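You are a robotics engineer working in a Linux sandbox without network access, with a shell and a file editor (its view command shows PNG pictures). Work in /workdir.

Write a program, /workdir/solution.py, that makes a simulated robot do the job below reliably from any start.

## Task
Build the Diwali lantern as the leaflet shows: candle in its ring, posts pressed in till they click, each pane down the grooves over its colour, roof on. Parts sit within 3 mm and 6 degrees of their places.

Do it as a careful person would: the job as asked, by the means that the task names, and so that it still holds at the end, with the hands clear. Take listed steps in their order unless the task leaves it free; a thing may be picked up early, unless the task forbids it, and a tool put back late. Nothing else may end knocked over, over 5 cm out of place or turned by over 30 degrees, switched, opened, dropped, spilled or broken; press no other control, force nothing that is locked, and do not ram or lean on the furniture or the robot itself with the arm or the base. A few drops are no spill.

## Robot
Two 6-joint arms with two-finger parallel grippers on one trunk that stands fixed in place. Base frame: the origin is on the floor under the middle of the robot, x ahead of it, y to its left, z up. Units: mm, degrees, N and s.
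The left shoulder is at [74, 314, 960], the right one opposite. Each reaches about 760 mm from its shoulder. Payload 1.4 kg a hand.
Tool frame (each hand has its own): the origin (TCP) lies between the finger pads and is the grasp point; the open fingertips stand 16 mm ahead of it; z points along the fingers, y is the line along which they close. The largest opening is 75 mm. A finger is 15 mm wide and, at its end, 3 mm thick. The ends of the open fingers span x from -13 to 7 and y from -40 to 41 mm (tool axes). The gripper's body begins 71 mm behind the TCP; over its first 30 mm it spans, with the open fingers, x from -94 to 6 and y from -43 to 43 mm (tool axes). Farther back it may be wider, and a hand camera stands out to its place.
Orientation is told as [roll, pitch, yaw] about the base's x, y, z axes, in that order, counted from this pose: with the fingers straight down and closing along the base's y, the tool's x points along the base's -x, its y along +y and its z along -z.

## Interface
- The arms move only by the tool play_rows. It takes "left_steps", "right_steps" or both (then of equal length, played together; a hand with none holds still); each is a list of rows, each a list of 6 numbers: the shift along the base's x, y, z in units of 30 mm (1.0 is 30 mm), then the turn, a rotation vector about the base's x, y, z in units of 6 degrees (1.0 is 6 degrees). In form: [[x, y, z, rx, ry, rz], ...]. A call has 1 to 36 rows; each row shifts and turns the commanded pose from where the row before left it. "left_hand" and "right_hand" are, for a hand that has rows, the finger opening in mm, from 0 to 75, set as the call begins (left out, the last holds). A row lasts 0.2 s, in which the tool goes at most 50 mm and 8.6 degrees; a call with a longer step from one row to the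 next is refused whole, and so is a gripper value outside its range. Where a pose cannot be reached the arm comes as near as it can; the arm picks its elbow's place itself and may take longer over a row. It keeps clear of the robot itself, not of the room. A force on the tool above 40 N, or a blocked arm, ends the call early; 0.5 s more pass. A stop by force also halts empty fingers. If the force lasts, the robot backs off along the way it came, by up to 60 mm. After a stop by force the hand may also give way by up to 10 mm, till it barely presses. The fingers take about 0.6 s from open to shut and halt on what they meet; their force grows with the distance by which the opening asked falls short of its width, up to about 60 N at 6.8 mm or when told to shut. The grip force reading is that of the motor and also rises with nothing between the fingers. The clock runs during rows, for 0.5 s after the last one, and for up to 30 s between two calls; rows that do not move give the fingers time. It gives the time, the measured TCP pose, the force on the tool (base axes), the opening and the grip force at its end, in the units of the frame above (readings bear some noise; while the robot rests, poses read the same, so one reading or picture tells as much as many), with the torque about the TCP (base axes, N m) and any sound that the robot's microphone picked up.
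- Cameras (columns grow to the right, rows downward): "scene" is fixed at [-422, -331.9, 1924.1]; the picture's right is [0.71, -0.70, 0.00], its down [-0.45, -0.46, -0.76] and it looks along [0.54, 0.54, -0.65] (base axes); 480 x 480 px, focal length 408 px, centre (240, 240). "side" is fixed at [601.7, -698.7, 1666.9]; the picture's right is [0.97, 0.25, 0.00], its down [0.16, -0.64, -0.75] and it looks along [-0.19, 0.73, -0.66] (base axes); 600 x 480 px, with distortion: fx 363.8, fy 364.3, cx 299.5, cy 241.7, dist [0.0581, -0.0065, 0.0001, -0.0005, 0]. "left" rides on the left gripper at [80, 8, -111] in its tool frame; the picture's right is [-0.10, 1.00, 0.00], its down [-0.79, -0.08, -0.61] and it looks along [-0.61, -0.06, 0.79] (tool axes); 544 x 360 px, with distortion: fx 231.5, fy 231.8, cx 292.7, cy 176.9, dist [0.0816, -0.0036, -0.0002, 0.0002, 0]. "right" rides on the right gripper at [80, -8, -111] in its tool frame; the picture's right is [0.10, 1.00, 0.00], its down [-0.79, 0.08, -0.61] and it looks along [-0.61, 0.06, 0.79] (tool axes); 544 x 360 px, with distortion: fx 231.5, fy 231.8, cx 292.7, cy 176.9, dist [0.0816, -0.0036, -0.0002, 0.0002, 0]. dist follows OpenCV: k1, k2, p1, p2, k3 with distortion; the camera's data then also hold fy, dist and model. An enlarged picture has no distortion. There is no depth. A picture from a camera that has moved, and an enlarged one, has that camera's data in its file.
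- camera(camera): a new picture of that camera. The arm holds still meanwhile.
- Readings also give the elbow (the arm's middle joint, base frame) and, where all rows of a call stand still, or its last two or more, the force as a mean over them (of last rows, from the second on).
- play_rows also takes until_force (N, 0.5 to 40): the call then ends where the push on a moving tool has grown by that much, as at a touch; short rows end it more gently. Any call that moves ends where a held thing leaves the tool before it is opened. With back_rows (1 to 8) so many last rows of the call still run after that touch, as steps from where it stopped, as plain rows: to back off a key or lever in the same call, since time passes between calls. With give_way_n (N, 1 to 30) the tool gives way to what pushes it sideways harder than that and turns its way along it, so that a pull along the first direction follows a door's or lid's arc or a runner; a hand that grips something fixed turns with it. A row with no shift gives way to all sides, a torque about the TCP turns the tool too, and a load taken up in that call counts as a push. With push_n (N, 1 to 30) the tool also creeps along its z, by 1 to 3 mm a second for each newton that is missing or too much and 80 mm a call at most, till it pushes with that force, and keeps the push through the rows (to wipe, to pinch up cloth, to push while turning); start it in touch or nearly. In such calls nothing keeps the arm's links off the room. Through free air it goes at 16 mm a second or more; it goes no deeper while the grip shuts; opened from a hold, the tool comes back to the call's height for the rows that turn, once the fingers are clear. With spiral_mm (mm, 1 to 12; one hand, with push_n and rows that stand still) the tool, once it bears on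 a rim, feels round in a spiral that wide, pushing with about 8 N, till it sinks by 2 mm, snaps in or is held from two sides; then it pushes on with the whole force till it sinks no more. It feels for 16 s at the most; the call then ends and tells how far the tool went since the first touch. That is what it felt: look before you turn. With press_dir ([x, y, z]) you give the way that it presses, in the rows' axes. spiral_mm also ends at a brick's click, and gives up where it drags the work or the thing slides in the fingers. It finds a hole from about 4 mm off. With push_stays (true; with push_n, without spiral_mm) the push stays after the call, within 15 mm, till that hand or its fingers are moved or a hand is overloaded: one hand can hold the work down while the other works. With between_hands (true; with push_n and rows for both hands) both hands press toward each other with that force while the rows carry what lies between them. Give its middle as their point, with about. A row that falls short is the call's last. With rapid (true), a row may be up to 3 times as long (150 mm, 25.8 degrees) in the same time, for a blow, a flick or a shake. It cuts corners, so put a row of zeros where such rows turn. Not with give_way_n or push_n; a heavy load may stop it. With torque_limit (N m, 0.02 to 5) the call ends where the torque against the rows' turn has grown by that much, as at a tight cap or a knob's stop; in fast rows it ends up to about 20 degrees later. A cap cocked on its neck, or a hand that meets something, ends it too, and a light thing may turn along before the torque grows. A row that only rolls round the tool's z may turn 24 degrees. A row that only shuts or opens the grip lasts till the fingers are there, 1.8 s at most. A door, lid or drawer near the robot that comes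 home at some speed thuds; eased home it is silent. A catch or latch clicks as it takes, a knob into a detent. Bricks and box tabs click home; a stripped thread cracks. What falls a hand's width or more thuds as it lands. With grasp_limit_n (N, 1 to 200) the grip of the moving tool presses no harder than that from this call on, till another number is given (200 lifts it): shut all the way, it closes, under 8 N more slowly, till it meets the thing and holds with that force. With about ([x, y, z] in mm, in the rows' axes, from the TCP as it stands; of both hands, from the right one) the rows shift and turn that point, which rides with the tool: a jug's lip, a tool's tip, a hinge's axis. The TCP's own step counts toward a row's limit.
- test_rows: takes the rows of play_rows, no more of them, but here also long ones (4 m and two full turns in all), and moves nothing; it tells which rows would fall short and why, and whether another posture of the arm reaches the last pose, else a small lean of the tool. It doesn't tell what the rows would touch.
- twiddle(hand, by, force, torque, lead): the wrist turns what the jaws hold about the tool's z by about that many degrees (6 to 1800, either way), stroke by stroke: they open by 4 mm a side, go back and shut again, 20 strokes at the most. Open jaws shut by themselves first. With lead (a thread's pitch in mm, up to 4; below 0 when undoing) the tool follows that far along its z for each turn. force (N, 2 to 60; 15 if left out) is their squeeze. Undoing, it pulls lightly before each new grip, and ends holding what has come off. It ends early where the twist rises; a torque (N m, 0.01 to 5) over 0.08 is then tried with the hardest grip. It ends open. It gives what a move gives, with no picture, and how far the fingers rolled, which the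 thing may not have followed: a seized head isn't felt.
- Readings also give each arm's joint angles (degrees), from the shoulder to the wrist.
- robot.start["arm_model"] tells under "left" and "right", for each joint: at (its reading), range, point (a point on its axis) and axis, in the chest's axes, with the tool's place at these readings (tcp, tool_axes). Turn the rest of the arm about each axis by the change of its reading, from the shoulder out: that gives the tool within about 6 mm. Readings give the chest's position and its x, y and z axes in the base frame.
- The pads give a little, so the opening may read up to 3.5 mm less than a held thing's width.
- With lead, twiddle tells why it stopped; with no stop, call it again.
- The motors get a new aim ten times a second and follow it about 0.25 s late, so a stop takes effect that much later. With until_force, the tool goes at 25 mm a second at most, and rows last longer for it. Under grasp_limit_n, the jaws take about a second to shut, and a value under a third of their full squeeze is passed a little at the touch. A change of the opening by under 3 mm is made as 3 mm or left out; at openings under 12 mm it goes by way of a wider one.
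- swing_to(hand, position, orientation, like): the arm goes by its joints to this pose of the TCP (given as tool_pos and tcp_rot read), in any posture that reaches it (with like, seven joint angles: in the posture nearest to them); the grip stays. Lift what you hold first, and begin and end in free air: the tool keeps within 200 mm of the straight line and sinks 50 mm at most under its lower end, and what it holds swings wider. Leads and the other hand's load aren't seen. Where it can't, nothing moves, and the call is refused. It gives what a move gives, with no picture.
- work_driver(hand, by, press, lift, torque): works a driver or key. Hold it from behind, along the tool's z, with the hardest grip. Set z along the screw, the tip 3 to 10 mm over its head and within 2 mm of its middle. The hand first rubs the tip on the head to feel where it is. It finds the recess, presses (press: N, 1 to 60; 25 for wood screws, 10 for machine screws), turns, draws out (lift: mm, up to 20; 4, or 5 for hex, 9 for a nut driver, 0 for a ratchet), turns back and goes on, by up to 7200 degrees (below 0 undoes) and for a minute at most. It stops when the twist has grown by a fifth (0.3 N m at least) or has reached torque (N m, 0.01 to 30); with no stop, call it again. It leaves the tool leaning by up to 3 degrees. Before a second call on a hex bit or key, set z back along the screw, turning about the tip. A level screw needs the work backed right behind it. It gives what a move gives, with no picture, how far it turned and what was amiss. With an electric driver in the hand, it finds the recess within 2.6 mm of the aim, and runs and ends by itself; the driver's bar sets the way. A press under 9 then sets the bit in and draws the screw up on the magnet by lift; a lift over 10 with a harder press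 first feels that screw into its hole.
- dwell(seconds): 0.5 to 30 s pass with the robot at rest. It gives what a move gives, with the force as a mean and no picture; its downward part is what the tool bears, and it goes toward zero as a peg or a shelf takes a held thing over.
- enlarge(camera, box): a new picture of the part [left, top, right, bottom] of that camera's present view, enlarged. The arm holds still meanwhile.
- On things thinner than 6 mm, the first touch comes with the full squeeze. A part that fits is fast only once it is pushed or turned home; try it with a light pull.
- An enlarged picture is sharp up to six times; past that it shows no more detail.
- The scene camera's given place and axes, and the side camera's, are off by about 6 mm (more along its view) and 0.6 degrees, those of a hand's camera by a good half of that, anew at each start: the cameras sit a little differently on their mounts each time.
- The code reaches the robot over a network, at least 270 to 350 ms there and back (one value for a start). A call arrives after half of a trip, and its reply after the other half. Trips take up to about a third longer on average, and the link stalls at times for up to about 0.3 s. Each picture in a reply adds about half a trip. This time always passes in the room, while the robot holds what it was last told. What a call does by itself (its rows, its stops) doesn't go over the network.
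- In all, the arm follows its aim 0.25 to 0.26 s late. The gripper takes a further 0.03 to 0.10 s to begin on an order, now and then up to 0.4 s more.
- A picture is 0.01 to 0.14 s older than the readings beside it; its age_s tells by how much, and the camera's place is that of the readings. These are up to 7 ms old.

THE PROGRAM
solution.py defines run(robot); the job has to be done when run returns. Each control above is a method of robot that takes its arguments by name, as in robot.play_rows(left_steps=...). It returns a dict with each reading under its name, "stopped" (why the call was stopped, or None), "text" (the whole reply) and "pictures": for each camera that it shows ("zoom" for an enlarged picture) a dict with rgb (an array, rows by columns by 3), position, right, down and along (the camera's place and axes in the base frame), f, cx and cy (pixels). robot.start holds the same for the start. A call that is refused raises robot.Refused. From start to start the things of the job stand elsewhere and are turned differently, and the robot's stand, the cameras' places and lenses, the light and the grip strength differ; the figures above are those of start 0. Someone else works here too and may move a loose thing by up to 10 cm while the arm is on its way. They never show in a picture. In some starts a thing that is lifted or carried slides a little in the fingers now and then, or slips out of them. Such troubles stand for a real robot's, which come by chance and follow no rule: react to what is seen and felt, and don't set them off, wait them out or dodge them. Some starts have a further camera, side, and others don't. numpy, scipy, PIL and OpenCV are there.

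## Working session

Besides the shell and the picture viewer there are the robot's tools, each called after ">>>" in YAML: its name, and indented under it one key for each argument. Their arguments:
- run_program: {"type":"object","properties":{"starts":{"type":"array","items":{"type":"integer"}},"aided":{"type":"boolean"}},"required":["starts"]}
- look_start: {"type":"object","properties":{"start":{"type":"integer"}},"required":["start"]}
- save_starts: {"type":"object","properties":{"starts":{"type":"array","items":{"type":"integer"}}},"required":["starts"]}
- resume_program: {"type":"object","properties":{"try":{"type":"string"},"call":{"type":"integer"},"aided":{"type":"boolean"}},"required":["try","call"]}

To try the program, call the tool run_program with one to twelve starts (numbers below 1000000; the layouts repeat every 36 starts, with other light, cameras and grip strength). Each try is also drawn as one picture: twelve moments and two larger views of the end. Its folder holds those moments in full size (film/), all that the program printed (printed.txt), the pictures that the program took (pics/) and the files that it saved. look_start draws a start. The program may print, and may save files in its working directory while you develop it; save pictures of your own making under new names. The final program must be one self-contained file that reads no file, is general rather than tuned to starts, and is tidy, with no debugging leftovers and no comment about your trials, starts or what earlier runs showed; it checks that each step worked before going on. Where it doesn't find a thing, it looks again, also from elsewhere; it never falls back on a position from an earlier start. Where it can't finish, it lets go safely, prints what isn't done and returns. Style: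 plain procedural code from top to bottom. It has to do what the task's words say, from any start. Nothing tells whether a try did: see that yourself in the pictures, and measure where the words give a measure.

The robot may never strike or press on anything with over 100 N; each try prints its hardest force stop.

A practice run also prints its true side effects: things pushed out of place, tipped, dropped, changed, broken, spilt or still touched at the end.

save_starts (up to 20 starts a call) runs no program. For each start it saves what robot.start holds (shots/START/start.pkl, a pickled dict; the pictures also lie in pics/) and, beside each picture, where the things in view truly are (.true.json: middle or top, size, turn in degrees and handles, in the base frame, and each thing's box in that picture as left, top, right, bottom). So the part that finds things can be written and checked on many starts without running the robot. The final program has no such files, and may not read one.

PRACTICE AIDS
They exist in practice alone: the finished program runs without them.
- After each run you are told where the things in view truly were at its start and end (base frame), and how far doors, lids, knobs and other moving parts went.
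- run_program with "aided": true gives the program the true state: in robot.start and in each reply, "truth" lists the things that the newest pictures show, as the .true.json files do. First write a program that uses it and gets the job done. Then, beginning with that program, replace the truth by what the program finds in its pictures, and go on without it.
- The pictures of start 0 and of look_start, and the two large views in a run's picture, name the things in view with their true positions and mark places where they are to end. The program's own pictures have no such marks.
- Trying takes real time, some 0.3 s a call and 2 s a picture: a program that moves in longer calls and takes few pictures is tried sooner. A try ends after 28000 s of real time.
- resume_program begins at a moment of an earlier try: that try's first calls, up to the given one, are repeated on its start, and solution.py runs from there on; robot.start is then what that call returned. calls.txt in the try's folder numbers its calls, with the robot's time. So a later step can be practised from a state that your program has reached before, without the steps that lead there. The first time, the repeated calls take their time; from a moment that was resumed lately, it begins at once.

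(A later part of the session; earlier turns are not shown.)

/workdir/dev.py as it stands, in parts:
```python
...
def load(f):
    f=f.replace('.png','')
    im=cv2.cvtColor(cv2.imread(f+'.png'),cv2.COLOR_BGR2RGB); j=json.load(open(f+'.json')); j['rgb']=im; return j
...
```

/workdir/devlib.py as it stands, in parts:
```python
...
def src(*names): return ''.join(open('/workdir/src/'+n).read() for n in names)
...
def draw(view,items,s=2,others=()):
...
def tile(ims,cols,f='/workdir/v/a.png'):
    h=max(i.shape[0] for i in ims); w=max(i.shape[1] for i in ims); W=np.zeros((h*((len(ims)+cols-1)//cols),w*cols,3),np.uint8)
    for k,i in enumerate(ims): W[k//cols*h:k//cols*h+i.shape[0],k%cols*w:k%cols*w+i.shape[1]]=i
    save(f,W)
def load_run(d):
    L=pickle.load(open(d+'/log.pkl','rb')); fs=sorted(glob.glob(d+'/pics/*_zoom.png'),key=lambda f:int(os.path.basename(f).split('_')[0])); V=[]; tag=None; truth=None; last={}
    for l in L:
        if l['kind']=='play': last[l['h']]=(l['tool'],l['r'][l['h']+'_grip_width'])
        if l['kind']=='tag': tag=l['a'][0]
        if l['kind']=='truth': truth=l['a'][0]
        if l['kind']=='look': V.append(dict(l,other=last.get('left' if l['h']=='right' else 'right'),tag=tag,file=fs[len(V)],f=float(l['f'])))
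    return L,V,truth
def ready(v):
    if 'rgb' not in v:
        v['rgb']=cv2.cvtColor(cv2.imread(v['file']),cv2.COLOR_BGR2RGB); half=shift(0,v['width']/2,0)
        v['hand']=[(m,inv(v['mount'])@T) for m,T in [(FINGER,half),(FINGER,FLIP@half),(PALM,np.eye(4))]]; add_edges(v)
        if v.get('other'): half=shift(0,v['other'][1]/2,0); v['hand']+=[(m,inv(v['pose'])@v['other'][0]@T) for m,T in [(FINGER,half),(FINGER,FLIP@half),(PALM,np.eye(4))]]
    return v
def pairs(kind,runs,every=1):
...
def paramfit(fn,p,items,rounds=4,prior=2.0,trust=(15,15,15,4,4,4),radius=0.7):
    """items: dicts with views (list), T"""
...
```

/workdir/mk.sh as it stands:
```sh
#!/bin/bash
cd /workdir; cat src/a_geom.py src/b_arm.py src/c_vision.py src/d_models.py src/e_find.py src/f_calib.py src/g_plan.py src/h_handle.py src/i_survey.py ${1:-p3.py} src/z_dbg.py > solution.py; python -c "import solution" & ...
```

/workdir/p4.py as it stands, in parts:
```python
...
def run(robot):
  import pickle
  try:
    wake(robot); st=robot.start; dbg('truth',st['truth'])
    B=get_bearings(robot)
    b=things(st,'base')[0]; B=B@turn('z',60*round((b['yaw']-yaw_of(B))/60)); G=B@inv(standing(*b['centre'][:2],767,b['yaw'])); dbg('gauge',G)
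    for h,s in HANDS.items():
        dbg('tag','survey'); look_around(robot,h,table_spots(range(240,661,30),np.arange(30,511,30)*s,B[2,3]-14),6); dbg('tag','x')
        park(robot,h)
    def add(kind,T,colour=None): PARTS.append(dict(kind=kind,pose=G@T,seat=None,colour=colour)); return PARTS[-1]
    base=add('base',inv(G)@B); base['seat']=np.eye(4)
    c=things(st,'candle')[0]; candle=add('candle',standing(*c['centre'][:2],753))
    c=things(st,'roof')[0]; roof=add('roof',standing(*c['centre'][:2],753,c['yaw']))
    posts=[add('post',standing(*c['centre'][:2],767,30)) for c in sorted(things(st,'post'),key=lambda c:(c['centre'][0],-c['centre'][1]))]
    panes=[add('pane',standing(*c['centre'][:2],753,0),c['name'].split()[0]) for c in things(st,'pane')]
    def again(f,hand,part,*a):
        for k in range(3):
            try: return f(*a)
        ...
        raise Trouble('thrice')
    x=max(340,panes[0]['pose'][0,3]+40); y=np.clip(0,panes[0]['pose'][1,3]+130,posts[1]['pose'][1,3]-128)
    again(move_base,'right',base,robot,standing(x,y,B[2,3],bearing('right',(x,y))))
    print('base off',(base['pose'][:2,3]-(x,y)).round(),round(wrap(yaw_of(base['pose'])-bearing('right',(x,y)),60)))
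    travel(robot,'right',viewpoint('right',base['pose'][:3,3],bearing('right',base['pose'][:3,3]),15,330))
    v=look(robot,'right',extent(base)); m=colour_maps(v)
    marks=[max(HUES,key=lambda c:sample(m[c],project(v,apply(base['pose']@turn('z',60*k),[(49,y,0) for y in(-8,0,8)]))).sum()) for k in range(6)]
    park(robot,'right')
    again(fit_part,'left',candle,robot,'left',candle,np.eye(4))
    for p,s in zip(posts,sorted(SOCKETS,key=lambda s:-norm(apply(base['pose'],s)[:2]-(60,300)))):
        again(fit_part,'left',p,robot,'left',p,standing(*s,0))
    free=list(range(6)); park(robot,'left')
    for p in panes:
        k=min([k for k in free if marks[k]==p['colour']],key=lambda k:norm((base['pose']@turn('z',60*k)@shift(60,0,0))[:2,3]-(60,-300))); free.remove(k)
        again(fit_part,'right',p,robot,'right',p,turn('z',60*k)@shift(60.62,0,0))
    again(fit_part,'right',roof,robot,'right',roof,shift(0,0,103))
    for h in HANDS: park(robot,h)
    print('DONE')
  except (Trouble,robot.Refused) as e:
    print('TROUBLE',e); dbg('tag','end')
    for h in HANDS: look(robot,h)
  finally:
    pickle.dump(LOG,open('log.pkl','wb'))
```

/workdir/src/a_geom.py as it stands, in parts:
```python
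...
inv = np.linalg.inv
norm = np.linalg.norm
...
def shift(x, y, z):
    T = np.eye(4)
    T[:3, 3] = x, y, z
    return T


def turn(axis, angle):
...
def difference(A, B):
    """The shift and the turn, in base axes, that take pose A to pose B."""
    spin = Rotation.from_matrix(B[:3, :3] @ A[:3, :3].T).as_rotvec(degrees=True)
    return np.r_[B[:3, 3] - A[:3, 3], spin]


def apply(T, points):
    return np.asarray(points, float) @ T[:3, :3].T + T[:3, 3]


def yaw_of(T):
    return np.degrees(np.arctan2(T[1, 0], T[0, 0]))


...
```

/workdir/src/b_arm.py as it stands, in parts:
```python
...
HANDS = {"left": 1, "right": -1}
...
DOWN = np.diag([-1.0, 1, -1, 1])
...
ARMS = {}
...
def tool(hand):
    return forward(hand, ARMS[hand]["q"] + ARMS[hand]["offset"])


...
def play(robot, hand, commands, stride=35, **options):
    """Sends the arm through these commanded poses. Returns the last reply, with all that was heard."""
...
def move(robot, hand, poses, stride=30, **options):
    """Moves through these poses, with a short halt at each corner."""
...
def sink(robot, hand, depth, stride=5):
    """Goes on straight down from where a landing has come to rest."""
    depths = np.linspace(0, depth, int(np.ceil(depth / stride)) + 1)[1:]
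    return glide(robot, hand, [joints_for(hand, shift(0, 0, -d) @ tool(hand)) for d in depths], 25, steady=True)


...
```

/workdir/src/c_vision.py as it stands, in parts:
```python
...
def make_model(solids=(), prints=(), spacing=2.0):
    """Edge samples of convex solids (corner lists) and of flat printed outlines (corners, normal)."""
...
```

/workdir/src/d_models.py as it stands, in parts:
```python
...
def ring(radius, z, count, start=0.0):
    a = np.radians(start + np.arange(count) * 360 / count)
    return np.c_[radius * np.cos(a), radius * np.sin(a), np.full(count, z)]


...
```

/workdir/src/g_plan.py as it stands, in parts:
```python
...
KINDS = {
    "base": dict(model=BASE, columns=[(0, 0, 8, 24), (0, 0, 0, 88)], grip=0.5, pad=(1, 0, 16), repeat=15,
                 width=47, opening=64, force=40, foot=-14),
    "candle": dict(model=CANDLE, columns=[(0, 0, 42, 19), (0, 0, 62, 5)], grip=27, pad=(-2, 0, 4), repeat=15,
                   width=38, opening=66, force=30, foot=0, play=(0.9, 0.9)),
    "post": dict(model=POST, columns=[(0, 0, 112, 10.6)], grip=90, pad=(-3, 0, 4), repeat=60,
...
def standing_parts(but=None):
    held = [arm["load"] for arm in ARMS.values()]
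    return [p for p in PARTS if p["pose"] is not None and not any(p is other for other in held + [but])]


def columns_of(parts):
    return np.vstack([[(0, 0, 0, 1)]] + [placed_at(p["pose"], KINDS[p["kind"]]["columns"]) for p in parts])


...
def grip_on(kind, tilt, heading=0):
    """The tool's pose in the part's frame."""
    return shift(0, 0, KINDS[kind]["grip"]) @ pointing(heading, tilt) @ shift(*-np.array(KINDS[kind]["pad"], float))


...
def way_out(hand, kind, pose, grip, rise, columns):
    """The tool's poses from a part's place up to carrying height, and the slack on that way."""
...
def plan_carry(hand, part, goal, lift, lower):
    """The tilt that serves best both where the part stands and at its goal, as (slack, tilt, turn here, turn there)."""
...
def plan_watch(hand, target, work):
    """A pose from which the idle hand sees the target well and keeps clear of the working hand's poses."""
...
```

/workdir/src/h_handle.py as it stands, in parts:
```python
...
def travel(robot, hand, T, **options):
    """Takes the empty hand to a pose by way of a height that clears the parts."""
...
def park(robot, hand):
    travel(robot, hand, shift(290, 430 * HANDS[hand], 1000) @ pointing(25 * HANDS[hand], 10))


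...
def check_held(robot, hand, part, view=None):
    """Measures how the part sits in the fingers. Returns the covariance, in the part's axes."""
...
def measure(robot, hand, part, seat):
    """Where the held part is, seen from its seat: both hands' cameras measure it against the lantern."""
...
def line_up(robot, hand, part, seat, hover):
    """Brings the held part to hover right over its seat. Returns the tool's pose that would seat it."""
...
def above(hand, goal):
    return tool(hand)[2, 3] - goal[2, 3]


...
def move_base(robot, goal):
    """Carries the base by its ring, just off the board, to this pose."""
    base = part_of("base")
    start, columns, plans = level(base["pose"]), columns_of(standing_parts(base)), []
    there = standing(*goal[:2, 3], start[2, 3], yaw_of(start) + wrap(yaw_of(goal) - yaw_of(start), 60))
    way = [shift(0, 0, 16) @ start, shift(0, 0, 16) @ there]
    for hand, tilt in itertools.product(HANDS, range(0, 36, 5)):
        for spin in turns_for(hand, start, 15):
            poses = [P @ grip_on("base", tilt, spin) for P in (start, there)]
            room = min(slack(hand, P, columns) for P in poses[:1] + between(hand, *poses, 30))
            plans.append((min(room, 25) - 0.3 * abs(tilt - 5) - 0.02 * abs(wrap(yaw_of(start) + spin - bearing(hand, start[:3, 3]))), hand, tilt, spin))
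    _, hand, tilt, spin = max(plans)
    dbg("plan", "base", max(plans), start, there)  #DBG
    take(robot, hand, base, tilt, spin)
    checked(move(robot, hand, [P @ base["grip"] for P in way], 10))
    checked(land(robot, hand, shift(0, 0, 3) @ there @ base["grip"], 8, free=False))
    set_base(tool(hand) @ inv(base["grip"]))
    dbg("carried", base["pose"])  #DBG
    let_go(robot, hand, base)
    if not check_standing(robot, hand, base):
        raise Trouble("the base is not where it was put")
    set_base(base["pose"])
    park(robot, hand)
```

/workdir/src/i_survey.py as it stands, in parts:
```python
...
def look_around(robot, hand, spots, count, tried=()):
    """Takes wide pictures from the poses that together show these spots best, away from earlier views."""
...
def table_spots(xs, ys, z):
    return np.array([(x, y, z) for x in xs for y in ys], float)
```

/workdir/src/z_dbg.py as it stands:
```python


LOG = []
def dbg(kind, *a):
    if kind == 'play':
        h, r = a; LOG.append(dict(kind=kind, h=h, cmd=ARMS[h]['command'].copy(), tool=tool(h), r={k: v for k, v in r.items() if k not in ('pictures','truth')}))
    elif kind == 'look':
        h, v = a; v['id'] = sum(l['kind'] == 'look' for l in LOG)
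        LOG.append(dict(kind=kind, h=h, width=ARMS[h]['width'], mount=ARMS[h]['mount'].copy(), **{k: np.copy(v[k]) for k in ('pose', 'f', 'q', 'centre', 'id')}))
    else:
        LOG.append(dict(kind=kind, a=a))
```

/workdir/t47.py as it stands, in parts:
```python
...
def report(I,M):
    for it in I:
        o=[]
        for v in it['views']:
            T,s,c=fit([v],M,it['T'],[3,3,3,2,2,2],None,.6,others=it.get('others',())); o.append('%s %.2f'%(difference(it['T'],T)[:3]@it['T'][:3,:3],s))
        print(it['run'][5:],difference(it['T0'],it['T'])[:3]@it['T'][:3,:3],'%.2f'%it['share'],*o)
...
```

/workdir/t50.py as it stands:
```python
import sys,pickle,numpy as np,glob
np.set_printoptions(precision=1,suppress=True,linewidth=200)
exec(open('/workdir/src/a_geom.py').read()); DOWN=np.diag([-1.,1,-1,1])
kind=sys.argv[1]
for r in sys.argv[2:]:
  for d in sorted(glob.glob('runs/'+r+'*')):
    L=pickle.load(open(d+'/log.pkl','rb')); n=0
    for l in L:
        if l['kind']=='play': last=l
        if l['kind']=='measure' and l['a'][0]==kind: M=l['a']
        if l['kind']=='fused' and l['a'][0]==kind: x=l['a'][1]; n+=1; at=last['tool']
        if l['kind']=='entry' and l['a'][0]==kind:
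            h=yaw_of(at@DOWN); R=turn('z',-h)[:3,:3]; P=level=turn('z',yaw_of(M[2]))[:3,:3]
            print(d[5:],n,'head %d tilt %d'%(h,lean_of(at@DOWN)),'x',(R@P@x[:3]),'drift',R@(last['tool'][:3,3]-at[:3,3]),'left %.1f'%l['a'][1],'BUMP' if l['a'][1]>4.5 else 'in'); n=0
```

View /workdir/v/a.png

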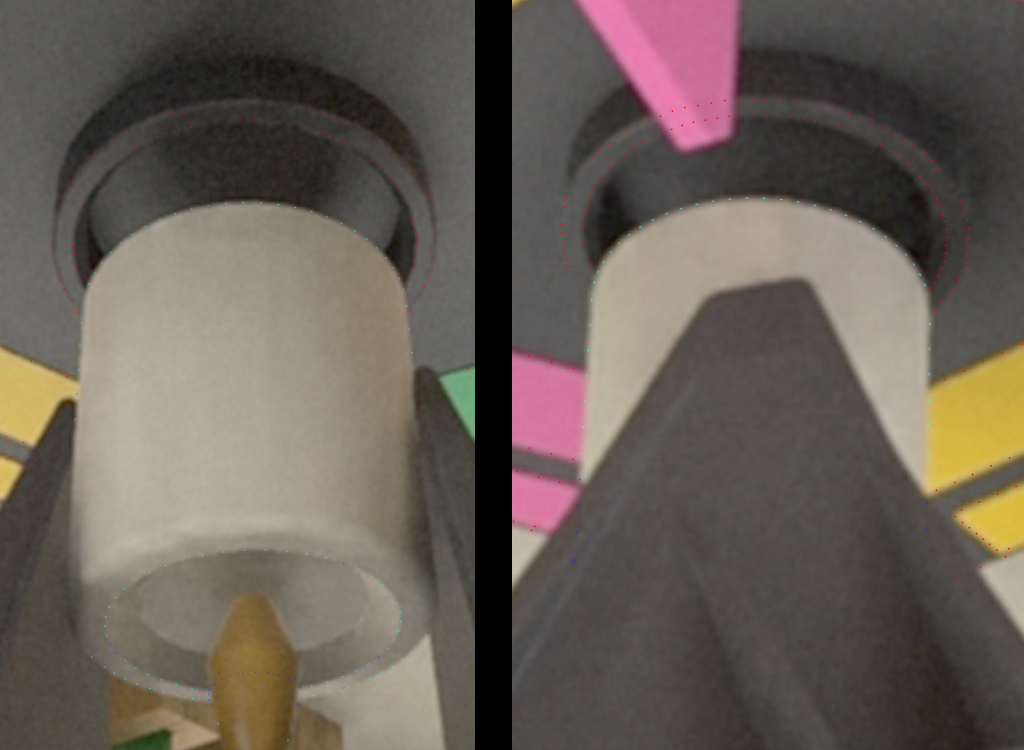

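```bash
cd /workdir && sed -i 's/way = \[shift(0, 0, 16) @ start, shift(0, 0, 16) @ there\]/way = [shift(0, 0, 30) @ start, shift(0, 0, 30) @ there]/' src/h_handle.py && python - <<'E'
s=open('/workdir/p4.py').read()
s=s.replace('''    for h,s in HANDS.items():
        dbg('tag','survey'); look_around(robot,h,table_spots(range(240,661,30),np.arange(30,511,30)*s,B[2,3]-14),6); dbg('tag','x')
        park(robot,h)
''','')
a=s.index("    again(fit_part,'left',candle"); b=s.index("    print('DONE')")
s=s[:a]+'''    np.set_printoptions(precision=1,suppress=True,linewidth=200)
    hand='left'; part=candle; seat=np.eye(4); name='candle'
    _, tilt, here, there = plan_carry(hand, part, base['pose'], 35, 80)
    seat, grip = seat @ turn("z", there - here), grip_on(name, tilt, here)
    columns = columns_of(standing_parts(part))
    inward = way_out(hand, name, base["pose"] @ seat, grip, 80, columns)[0]
    watch = plan_watch('right', apply(base["pose"] @ seat, (0, 0, 11)), inward)
    again(take,'left',candle,robot, hand, part, tilt, here)
    outward = way_out(hand, name, part["pose"], part["grip"], 35, columns)[0]
    move(robot, hand, outward[1:]); check_held(robot, hand, part); travel(robot,'right',watch,right_hand=75)
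    move(robot, hand, way_out(hand, name, base["pose"] @ seat, part["grip"], 80, columns)[0][:0:-1])
    def show(t,x):
        R=turn('z',yaw_of(part['pose'])-yaw_of(tool(hand)@DOWN))[:3,:3]; print(t,R@x[:3],R@x[3:],'q',ARMS[hand]['q'].round(2).tolist())
    for k in range(3):
        goal=line_up(robot,hand,part,seat,21); show('hover',measure(robot,hand,part,seat))
        sink(robot,hand,above(hand,goal)-10); show(' low',measure(robot,hand,part,seat))
        sink(robot,hand,above(hand,goal)+1); show(' down',measure(robot,hand,part,seat))
        if above(hand,goal)>4.5:
            r=play(robot,hand,[ARMS[hand]['command']]*3,push_n=4,spiral_mm=4,press_dir=[0,0,-1]); print([l for l in r['text'].splitlines() if not l.startswith(('left_','right_','chest'))]); show(' spiral',measure(robot,hand,part,seat))
        move(robot,hand,[shift(0,0,28)@goal],8)
'''+s[b:]
open('/workdir/p5.py','w').write(s)
E
./mk.sh p5.py
```

```text
1247 solution.py
```

>>> run_program:
  starts: [15,25]
  aided: true

```text
start 15: the program ran to its end; ended at 125 s after 74 calls; force stops 0; side effects: kandil candle is still touched; picture: runs/022_start15/film.png
truly, at the start (base frame, mm): lantern base middle [488.0, -95.0, 764.0], turned 131.0 degrees; battery candle middle [489.0, 218.0, 784.0], turned 178.0 degrees; pink lantern pane middle [396.0, -286.0, 807.0], turned -90.0 degrees; yellow lantern pane middle [496.0, -286.0, 807.0], turned -90.0 degrees; green lantern pane middle [546.0, -286.0, 807.0], turned -90.0 degrees; pink lantern pane middle [596.0, -286.0, 807.0], turned -90.0 degrees; yellow lantern pane middle [646.0, -286.0, 807.0], turned -90.0 degrees; green lantern pane middle [446.0, -286.0, 807.0], turned -90.0 degrees; lantern roof middle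 [485.0, -492.0, 790.0], turned 73.0 degrees; lantern post middle [451.0, 49.0, 818.0], turned -90.0 degrees; lantern post middle [521.0, 49.0, 818.0], turned -90.0 degrees; lantern post middle [591.0, 49.0, 818.0], turned -90.0 degrees; lantern post middle [451.0, 109.0, 818.0], turned -90.0 degrees; lantern post middle [521.0, 109.0, 818.0], turned -90.0 degrees; lantern post middle [591.0, 109.0, 818.0], turned -90.0 degrees; teacloth middle [545.0, 383.0, 768.0], its own corners [[512.0, 368.0, 745.0], [581.0, 312.0, 746.0], [625.0, 452.0, 746.0], [455.0, 435.0, 746.0]], 29% lying open
truly, at the end (base frame, mm): lantern base middle [446.0, -81.0, 764.0], turned 149.0 degrees; battery candle middle [447.0, -81.0, 798.0], turned 146.0 degrees; pink lantern pane middle [396.0, -286.0, 807.0], turned -90.0 degrees; yellow lantern pane middle [496.0, -286.0, 807.0], turned -90.0 degrees; green lantern pane middle [546.0, -286.0, 807.0], turned -90.0 degrees; pink lantern pane middle [596.0, -286.0, 807.0], turned -90.0 degrees; yellow lantern pane middle [646.0, -286.0, 807.0], turned -90.0 degrees; green lantern pane middle [446.0, -286.0, 807.0], turned -90.0 degrees; lantern roof middle [485.0, -492.0, 790.0], turned 73.0 degrees; lantern post middle [451.0, 49.0, 818.0], turned -90.0 degrees; lantern post middle [521.0, 49.0, 818.0], turned -90.0 degrees; lantern post middle [591.0, 49.0, 818.0], turned -90.0 degrees; lantern post middle [451.0, 109.0, 818.0], turned -90.0 degrees; lantern post middle [521.0, 109.0, 818.0], turned -90.0 degrees; lantern post middle [591.0, 109.0, 818.0], turned -90.0 degrees; cream parts board middle [521.0, -121.0, 759.0], turned -90.0 degrees
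base off [10. -0.] -1
hover [ 0.8  0.7 17.5] [-0.1 -0.2  0.3] q [-44.13, 55.48, -28.14, 39.06, 0.55, -2.87]
 low [ 1.4  0.9 13.5] [ 0.1 -0.1  0.6] q [-44.23, 55.61, -27.47, 38.08, 0.8, -2.96]
 down [0.8 0.8 7. ] [-0.1 -0.3  0.6] q [-44.21, 56.16, -26.75, 36.9, 0.69, -2.94]
['time_s: 122.7', "left joints allow a turn about the tool's z of: [120.0, -110.0]", 'the left tool went since the first touch: [-0.4, -0.1, -5.9]', 'stopped in row 3 (left hand): it sank and bears again, or is held from two sides; the commanded pose is now the measured one']
TROUBLE the candle is not seen in the fingers

start 25: the program ran to its end; ended at 163 s after 106 calls; force stops 0; side effects: kandil candle is still touched; picture: runs/022_start25/film.png
truly, at the start (base frame, mm): lantern base middle [526.0, 128.0, 764.0], turned 165.0 degrees; battery candle middle [426.0, 408.0, 784.0], turned 4.0 degrees; pink lantern pane middle [396.0, -86.0, 807.0], turned -90.0 degrees; yellow lantern pane middle [496.0, -86.0, 807.0], turned -90.0 degrees; green lantern pane middle [546.0, -86.0, 807.0], turned -90.0 degrees; pink lantern pane middle [596.0, -86.0, 807.0], turned -90.0 degrees; yellow lantern pane middle [646.0, -86.0, 807.0], turned -90.0 degrees; green lantern pane middle [446.0, -86.0, 807.0], turned -90.0 degrees; lantern roof middle [469.0, -260.0, 790.0], turned -153.0 degrees; lantern post middle [451.0, 249.0, 818.0], turned -90.0 degrees; lantern post middle [521.0, 249.0, 818.0], turned -90.0 degrees; lantern post middle [591.0, 249.0, 818.0], turned -90.0 degrees; lantern post middle [451.0, 309.0, 818.0], turned -90.0 degrees; lantern post middle [521.0, 309.0, 818.0], turned -90.0 degrees; lantern post middle [591.0, 309.0, 818.0], turned -90.0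 degrees; teacloth middle [545.0, 583.0, 768.0], its own corners [[512.0, 568.0, 745.0], [581.0, 512.0, 746.0], [625.0, 652.0, 746.0], [455.0, 635.0, 746.0]], 29% lying open
truly, at the end (base frame, mm): lantern base middle [450.0, 64.0, 764.0], turned 166.0 degrees; battery candle middle [450.0, 65.0, 821.0], turned -39.0 degrees; pink lantern pane middle [396.0, -86.0, 807.0], turned -90.0 degrees; yellow lantern pane middle [496.0, -86.0, 807.0], turned -90.0 degrees; green lantern pane middle [546.0, -86.0, 807.0], turned -90.0 degrees; pink lantern pane middle [596.0, -86.0, 807.0], turned -90.0 degrees; yellow lantern pane middle [646.0, -86.0, 807.0], turned -90.0 degrees; green lantern pane middle [446.0, -86.0, 807.0], turned -90.0 degrees; lantern roof middle [469.0, -260.0, 790.0], turned -153.0 degrees; lantern post middle [451.0, 249.0, 818.0], turned -90.0 degrees; lantern post middle [521.0, 249.0, 818.0], turned -90.0 degrees; lantern post middle [591.0, 249.0, 818.0], turned -90.0 degrees; lantern post middle [451.0, 309.0, 818.0], turned -90.0 degrees; lantern post middle [521.0, 309.0, 818.0], turned -90.0 degrees; lantern post middle [591.0, 309.0, 818.0], turned -90.0 degrees; cream parts board middle [521.0, 79.0, 759.0], turned -90.0 degrees
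base off [16. 21.] 3
hover [-0.8  0.  19. ] [ 0.   0.3 -0.5] q [-30.76, 39.2, 0.49, 30.97, 0.14, -4.12]
 low [ 1.6  0.  12.2] [ 0.   0.1 -0.5] q [-30.74, 40.29, 0.43, 29.74, 0.15, -4.09]
 down [-0.6  1.1  3.2] [ 0.2 -0.7 -0.1] q [-30.75, 41.38, 1.42, 27.86, 0.14, -4.11]
hover [-1.2 -0.3 19.7] [-0.1  0.3 -0.1] q [-30.74, 38.99, 0.74, 30.82, 0.21, -4.57]
 low [ 1.6 -0.3 13.2] [-0.1 -0.2 -0. ] q [-30.74, 39.86, 0.98, 29.32, 0.28, -4.65]
 down [-0.5  1.   3.2] [ 0.1 -1.   0.3] q [-30.77, 41.04, 2.08, 27.04, 0.38, -4.67]
hover [ 0.5 -0.4 19.5] [-0.1  0.  -0. ] q [-30.74, 39.0, 0.85, 30.3, 0.21, -4.46]
 low [ 2.8 -0.3 13.2] [-0.1 -0.4 -0. ] q [-30.74, 39.73, 1.25, 28.68, 0.28, -4.54]
 down [-0.6  1.   3.3] [ 0.  -1.1  0.1] q [-30.8, 40.81, 2.52, 26.62, 0.34, -4.51]
DONE
```

```bash
cd /workdir && python show.py 022_start25 plan,standing,carried,play,land 30 50 | cut -c1-200; cat > t52.py <<'E'
exec(open('devlib.py').read()); exec(src('a_geom.py','b_arm.py','c_vision.py','d_models.py','e_find.py','g_plan.py','z_dbg.py'))
d=sorted(glob.glob('runs/'+sys.argv[1]+'*'))[-1]; L,V,truth=load_run(d); M={l['a'][1]:l['a'] for l in L if l['kind'] in('held','standing')}; ims=[]
for i in map(int,sys.argv[2:]):
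    v=ready(V[i]); m=M[i]; K=KINDS[m[0]]['model']; ims.append(draw(v,[(K,m[3])],1.5 if 0 else 2)[::1,::1]); print(i,m[4])
tile([cv2.resize(i,None,fx=.75,fy=.75,interpolation=cv2.INTER_AREA) for i in ims],2)
E
python - <<'E'
import pickle
L=pickle.load(open('/workdir/runs/021_start8/log.pkl','rb'))
print([(l['kind'],l['a'][1],round(l['a'][4],2)) for l in L if l['kind'] in('held','standing') and l['a'][0]=='roof'])
E
python t52.py 021_start31 130 131 132
```

```text
30 play right t48 [ 289.5 -429.4  999.6] F [ 1.2 -0.3  1. ] w 74.9 None []
30 plan base (np.float64(23.703940759818394), 'left', 5, 240) P(526.5 125.1 765.7 y164.3 l0.0) P(433.7 42.8 765.7 y162.5 l0.0)
31 play left t53 [523.6 126.  815. ] F [-4.7  0.7  0. ] w 63.8 None []
32 standing base 14 P(526.5 125.1 765.7 y164.3 l0.0) P(526.5 127.4 766.9 y164.3 l0.3) 0.89
33 play left t56 [526. 127. 786.] F [0.1 0.2 0.9] w 63.8 None []
33 land left 23.50 False [-0.2 -0.1  2.5 -0.3 -0.3 -0.1] [ 0.  -0.8  1.1 -0.7 -0.2  0.1] [0. 0. 0. 0. 0. 0.] [1 0 0 0 1 1] [-16.9  65.7 -42.1  64.7   4.4 -64.3] [ 0.   1.3  2.9 -4.2  0.   0. ]
34 play left t58 [525.5 127.2 784.7] F [-1.8 -1.3  1.6] w 46.7 None []
35 play left t63 [445.1  59.8 787.6] F [ 6.   0.8 -7.5] w 46.7 None []
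36 play left t65 [445.8  59.2 785.6] F [ 4.2 -0.3  4. ] w 46.7 None []
36 land left 8 False [12.8 16.9 -0.9  3.2 -2.6  1.8] [ 1.1 -0.2  0.2 -0.5  4.1 -0.6] [0. 0. 0. 0. 0. 0.] [1 1 1 0 1 1] [-30.6  51.5 -15.6  53.    4.8 -76.2] [ 0.   0.   0.  -1.3  0.   0. ]
36 carried P(447.3 60.8 767.9 y164.3 l0.0)
37 play left t66 [447.2  61.5 785.4] F [ 1.5 -1.6  2.4] w 46.7 None []
38 play left t69 [445.   63.1 785.7] F [-0.9  1.8  0.4] w 63.8 None []
39 play left t70 [443.8  65.9 806.8] F [ 0.3 -0.4 -0.5] w 63.8 None []
40 standing base 15 P(447.3 60.8 767.9 y164.3 l0.0) P(449.4 63.7 767.7 y165.5 l0.4) 0.88
41 play left t76 [289.7 431.3 999.5] F [ 1.8 -0.3  0.5] w 63.8 None []
42 play right t80 [398.3  15.4 967.4] F [1.3 1.2 1.1] w 74.9 None []
44 play right t84 [ 291.  -429.5 1000.8] F [ 2.7 -1.   0.8] w 74.9 None []
45 play left t88 [426.8 403.4 840.9] F [-0.2  0.4  0.9] w 66.9 None []
46 standing candle 17 P(430.1 406.4 751.7 y-0.7 l0.0) P(428.2 407.4 752.2 y-0.6 l0.4) 0.80
47 play left t92 [423.1 407.6 782.7] F [ 0.1 -0.4  0.5] w 66.9 None []
47 land left 51 True [-1.9  1.2  0.4  0.   0.2 -0.1] [ 0.2 -0.2  0.1  0.3 -0.   0.3] [0. 0. 0. 0. 0. 0.] [1 0 0 0 1 1] [16.8 30.2 24.5 16.  -0.7 -0.9] [  0.    6.6   4.  -10.6   0.    0. ]
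48 play left t95 [422.4 407.9 780.4] F [ 0.5 -0.5  1.7] w 36.5 None []
49 play left t97 [423.5 405.5 921.2] F [-1.1 -0.5 -0.4] w 36.5 None []
[('standing', 162, np.float64(0.8)), ('held', 163, np.float64(0.66)), ('held', 164, np.float64(0.71)), ('held', 166, np.float64(0.67)), ('held', 168, np.float64(0.66))]
130 0.6639004149377593
131 0.6473029045643154
132 0.32558139534883723
```

View /workdir/v/a.png

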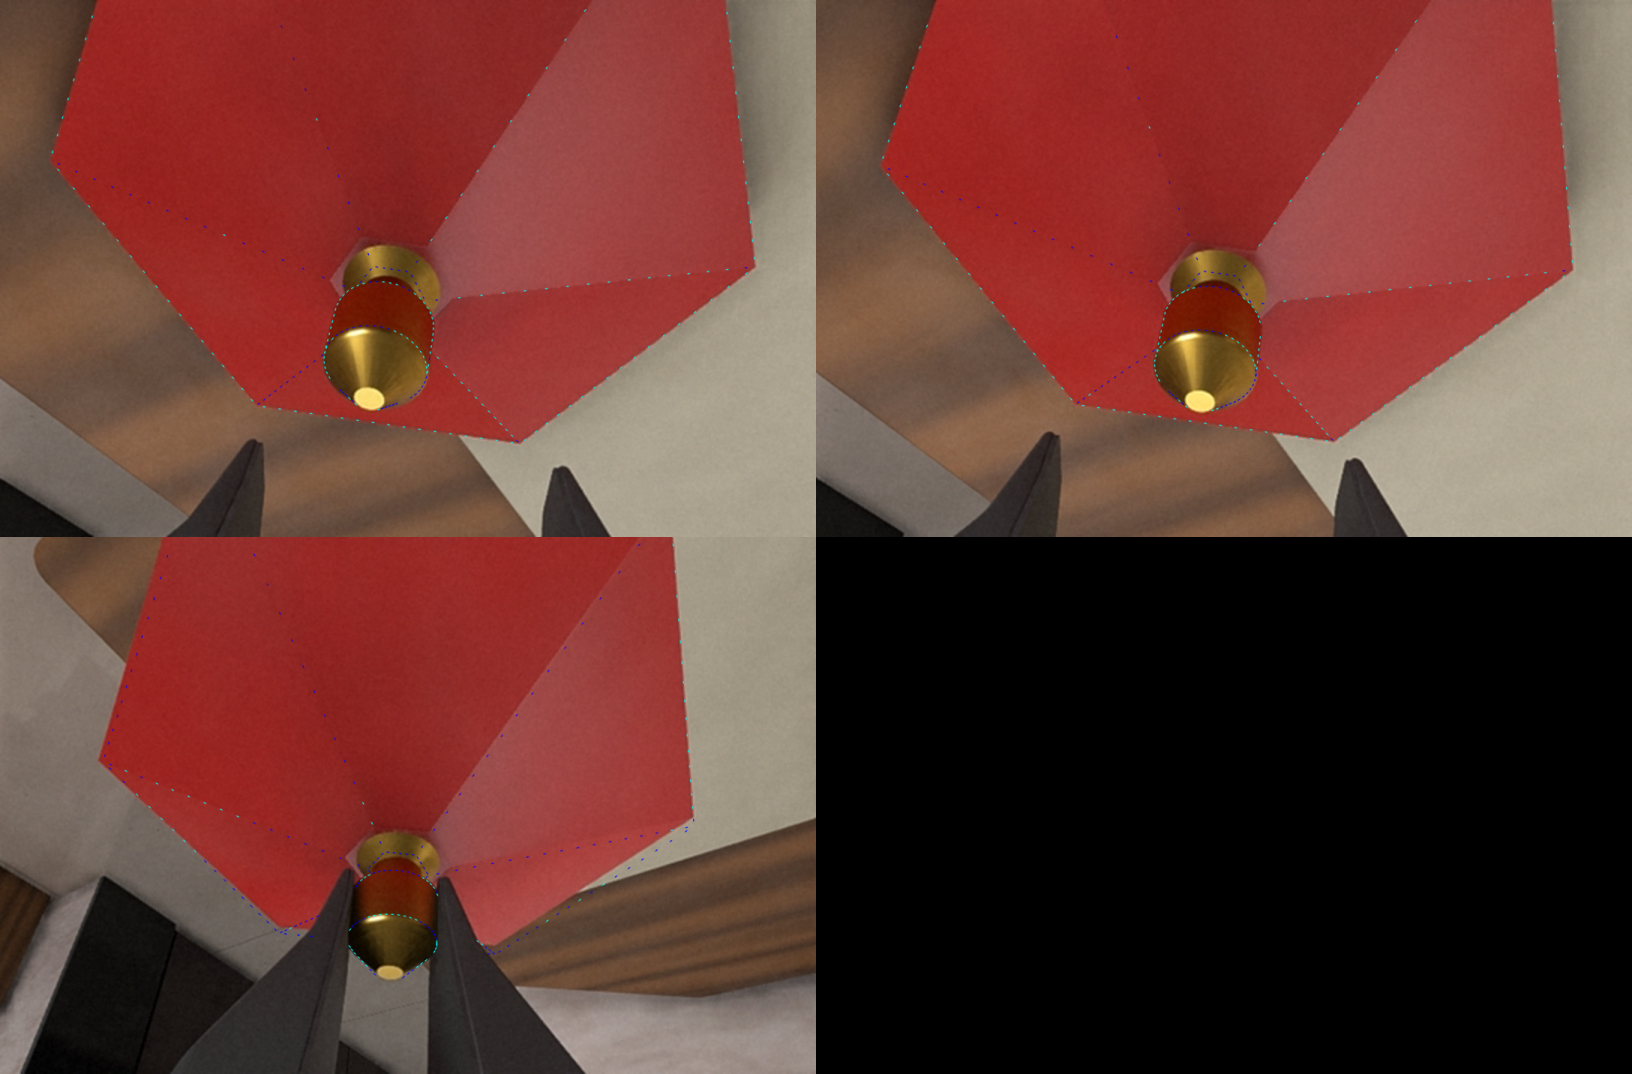

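```bash
cd /workdir && cat > t53.py <<'E'
import sys,pickle,numpy as np,glob
np.set_printoptions(precision=1,suppress=True,linewidth=200)
exec(open('/workdir/src/a_geom.py').read()); DOWN=np.diag([-1.,1,-1,1])
G={'candle':27,'post':90,'pane':93,'roof':58,'base':0}
for r in sys.argv[1:]:
  for d in sorted(glob.glob('runs/'+r+'*')):
    L=pickle.load(open(d+'/log.pkl','rb')); first=True; out=[]; sh={}; n=0
    for l in L:
        if l['kind'] in('play','look'): n+=1
        if l['kind']=='plan': first=True
        if l['kind'] in('held','standing'): sh.setdefault(l['kind'][0]+l['a'][0],[]).append(l['a'][4])
        if l['kind']=='held':
            k,i,A,B,s=l['a']; x=difference(np.eye(4),inv(A@shift(0,0,G[k]))@B@shift(0,0,G[k]))
            if (norm(x[:3])>(4 if first else 1.3) or norm(x[3:5])>(3.5 if first else 1.5)): out.append('   %d %s%s %d %s %.2f'%(n,k,'*' if first else '',i,x,s))
            first=False
    print(d[5:],' '.join('%s %.2f-%.2f'%(k,min(v),max(v)) for k,v in sh.items())); print('\n'.join(out)) if out else 0
E
python t53.py 021; cat >> t47.py <<'E'
if sys.argv[1]=='r':
    I=pairs('roof',['019','021'],2); print(len(I))
    def rm(R,h,rt,ht,kr,k0,k1,tr,tz,sr):
        cover = np.vstack([ring(R, 0, 6, 30), ring(R, h, 6, 30), ring(rt, ht, 6, 30)])
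        knob = np.vstack([ring(kr, k0, 24), ring(kr, k1, 24), ring(tr, tz, 24)])
        skirt = np.vstack([ring(sr, ht, 24), ring(6, ht+6, 24)])
        return make_model([cover, knob, skirt])
    p=paramfit(rm,dict(R=86.6,h=11.6,rt=13.8,ht=40,kr=10.74,k0=51.6,k1=65,tr=3.1,tz=74,sr=10.7),I,6,radius=1.0); report(I,rm(**p))
    tile([cv2.resize(draw(v,[(rm(**p),it['T'])],2),None,fx=.75,fy=.75,interpolation=cv2.INTER_AREA) for it in I[2:5:2] for v in it['views']],2)
E
python t47.py r
```

```text
021_start13 sbase 0.88-0.90 scandle 0.82-0.82 hcandle 0.76-0.80 spost 0.77-0.90 hpost 0.66-0.75 spane 0.82-0.95 hpane 0.77-0.96 sroof 0.62-0.62 hroof 0.65-0.75
021_start15 sbase 0.84-0.87 scandle 0.83-0.83 hcandle 0.65-0.70
021_start25 sbase 0.88-0.90 scandle 0.78-0.78 hcandle 0.71-0.76
021_start27 sbase 0.91-0.91 scandle 0.04-0.72 hcandle 0.69-0.75 spost 0.77-0.84 hpost 0.67-0.76 spane 0.91-0.96 hpane 0.84-0.96 sroof 0.78-0.78 hroof 0.72-0.77
021_start29 sbase 0.89-0.90 scandle 0.92-0.92 hcandle 0.77-0.81 spost 0.79-0.84 hpost 0.68-0.83 spane 0.93-0.96 hpane 0.78-0.97 sroof 0.71-0.73 hroof 0.70-0.73
021_start31 sbase 0.85-0.87 scandle 0.74-0.74 hcandle 0.67-0.77 spost 0.75-0.84 hpost 0.40-0.78 spane 0.93-0.98 hpane 0.89-0.97 sroof 0.65-0.66 hroof 0.28-0.33
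   196 post* 67 [ 0.7 -1.5 -3.9 -1.4 -0.8 -0.5] 0.40
   196 post 67 [  0.8  -1.5 -19.6  -1.6  -0.8  -0.2] 0.70
   391 roof 132 [ 0.1 -0.2  1.  -3.   1.   0.4] 0.33
021_start4 sbase 0.87-0.88 scandle 0.79-0.79 hcandle 0.66-0.74 spost 0.76-0.83 hpost 0.65-0.78 spane 0.90-0.97 hpane 0.88-0.97 sroof 0.80-0.80 hroof 0.65-0.70
   315 pane 106 [-0.1 -0.  -3.9  0.  -0.  -0.2] 0.93
021_start8 sbase 0.88-0.91 scandle 0.84-0.84 hcandle 0.67-0.78 spost 0.78-0.83 hpost 0.48-0.78 spane 0.92-0.97 hpane 0.86-0.99 sroof 0.80-0.80 hroof 0.66-0.71
   203 post 78 [ -0.4   0.8 -18.7   1.2   1.   -0.2] 0.74
   283 pane 102 [ 0.   0.  -2.4  0.6 -0.  -0.1] 0.93
   444 roof 164 [-0.5  1.1 -2.3 -0.6 -0.9  1.3] 0.71
0
R=86.60 h=11.60 rt=13.80 ht=40.00 kr=10.74 k0=51.60 k1=65.00 tr=3.10 tz=74.00 sr=10.70 share nan
R=86.60 h=11.60 rt=13.80 ht=40.00 kr=10.74 k0=51.60 k1=65.00 tr=3.10 tz=74.00 sr=10.70 share nan
R=86.60 h=11.60 rt=13.80 ht=40.00 kr=10.74 k0=51.60 k1=65.00 tr=3.10 tz=74.00 sr=10.70 share nan
R=86.60 h=11.60 rt=13.80 ht=40.00 kr=10.74 k0=51.60 k1=65.00 tr=3.10 tz=74.00 sr=10.70 share nan
R=86.60 h=11.60 rt=13.80 ht=40.00 kr=10.74 k0=51.60 k1=65.00 tr=3.10 tz=74.00 sr=10.70 share nan
R=86.60 h=11.60 rt=13.80 ht=40.00 kr=10.74 k0=51.60 k1=65.00 tr=3.10 tz=74.00 sr=10.70 share nan
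sd [2. 2. 2. 2. 2. 2. 2. 2. 2. 2.]
numpy/_core/fromnumeric.py:3860: RuntimeWarning: Mean of empty slice.
  return _methods._mean(a, axis=axis, dtype=dtype,
numpy/_core/_methods.py:144: RuntimeWarning: invalid value encountered in scalar divide
  ret = ret.dtype.type(ret / rcount)
Traceback (most recent call last):
  File "/workdir/t47.py", line 36, in <module>
    tile([cv2.resize(draw(v,[(rm(**p),it['T'])],2),None,fx=.75,fy=.75,interpolation=cv2.INTER_AREA) for it in I[2:5:2] for v in it['views']],2)
    ~~~~^^^^^^^^^^^^^^^^^^^^^^^^^^^^^^^^^^^^^^^^^^^^^^^^^^^^^^^^^^^^^^^^^^^^^^^^^^^^^^^^^^^^^^^^^^^^^^^^^^^^^^^^^^^^^^^^^^^^^^^^^^^^^^^^^^^^^^^
  File "<string>", line 21, in tile
ValueError: max() iterable argument is empty
```

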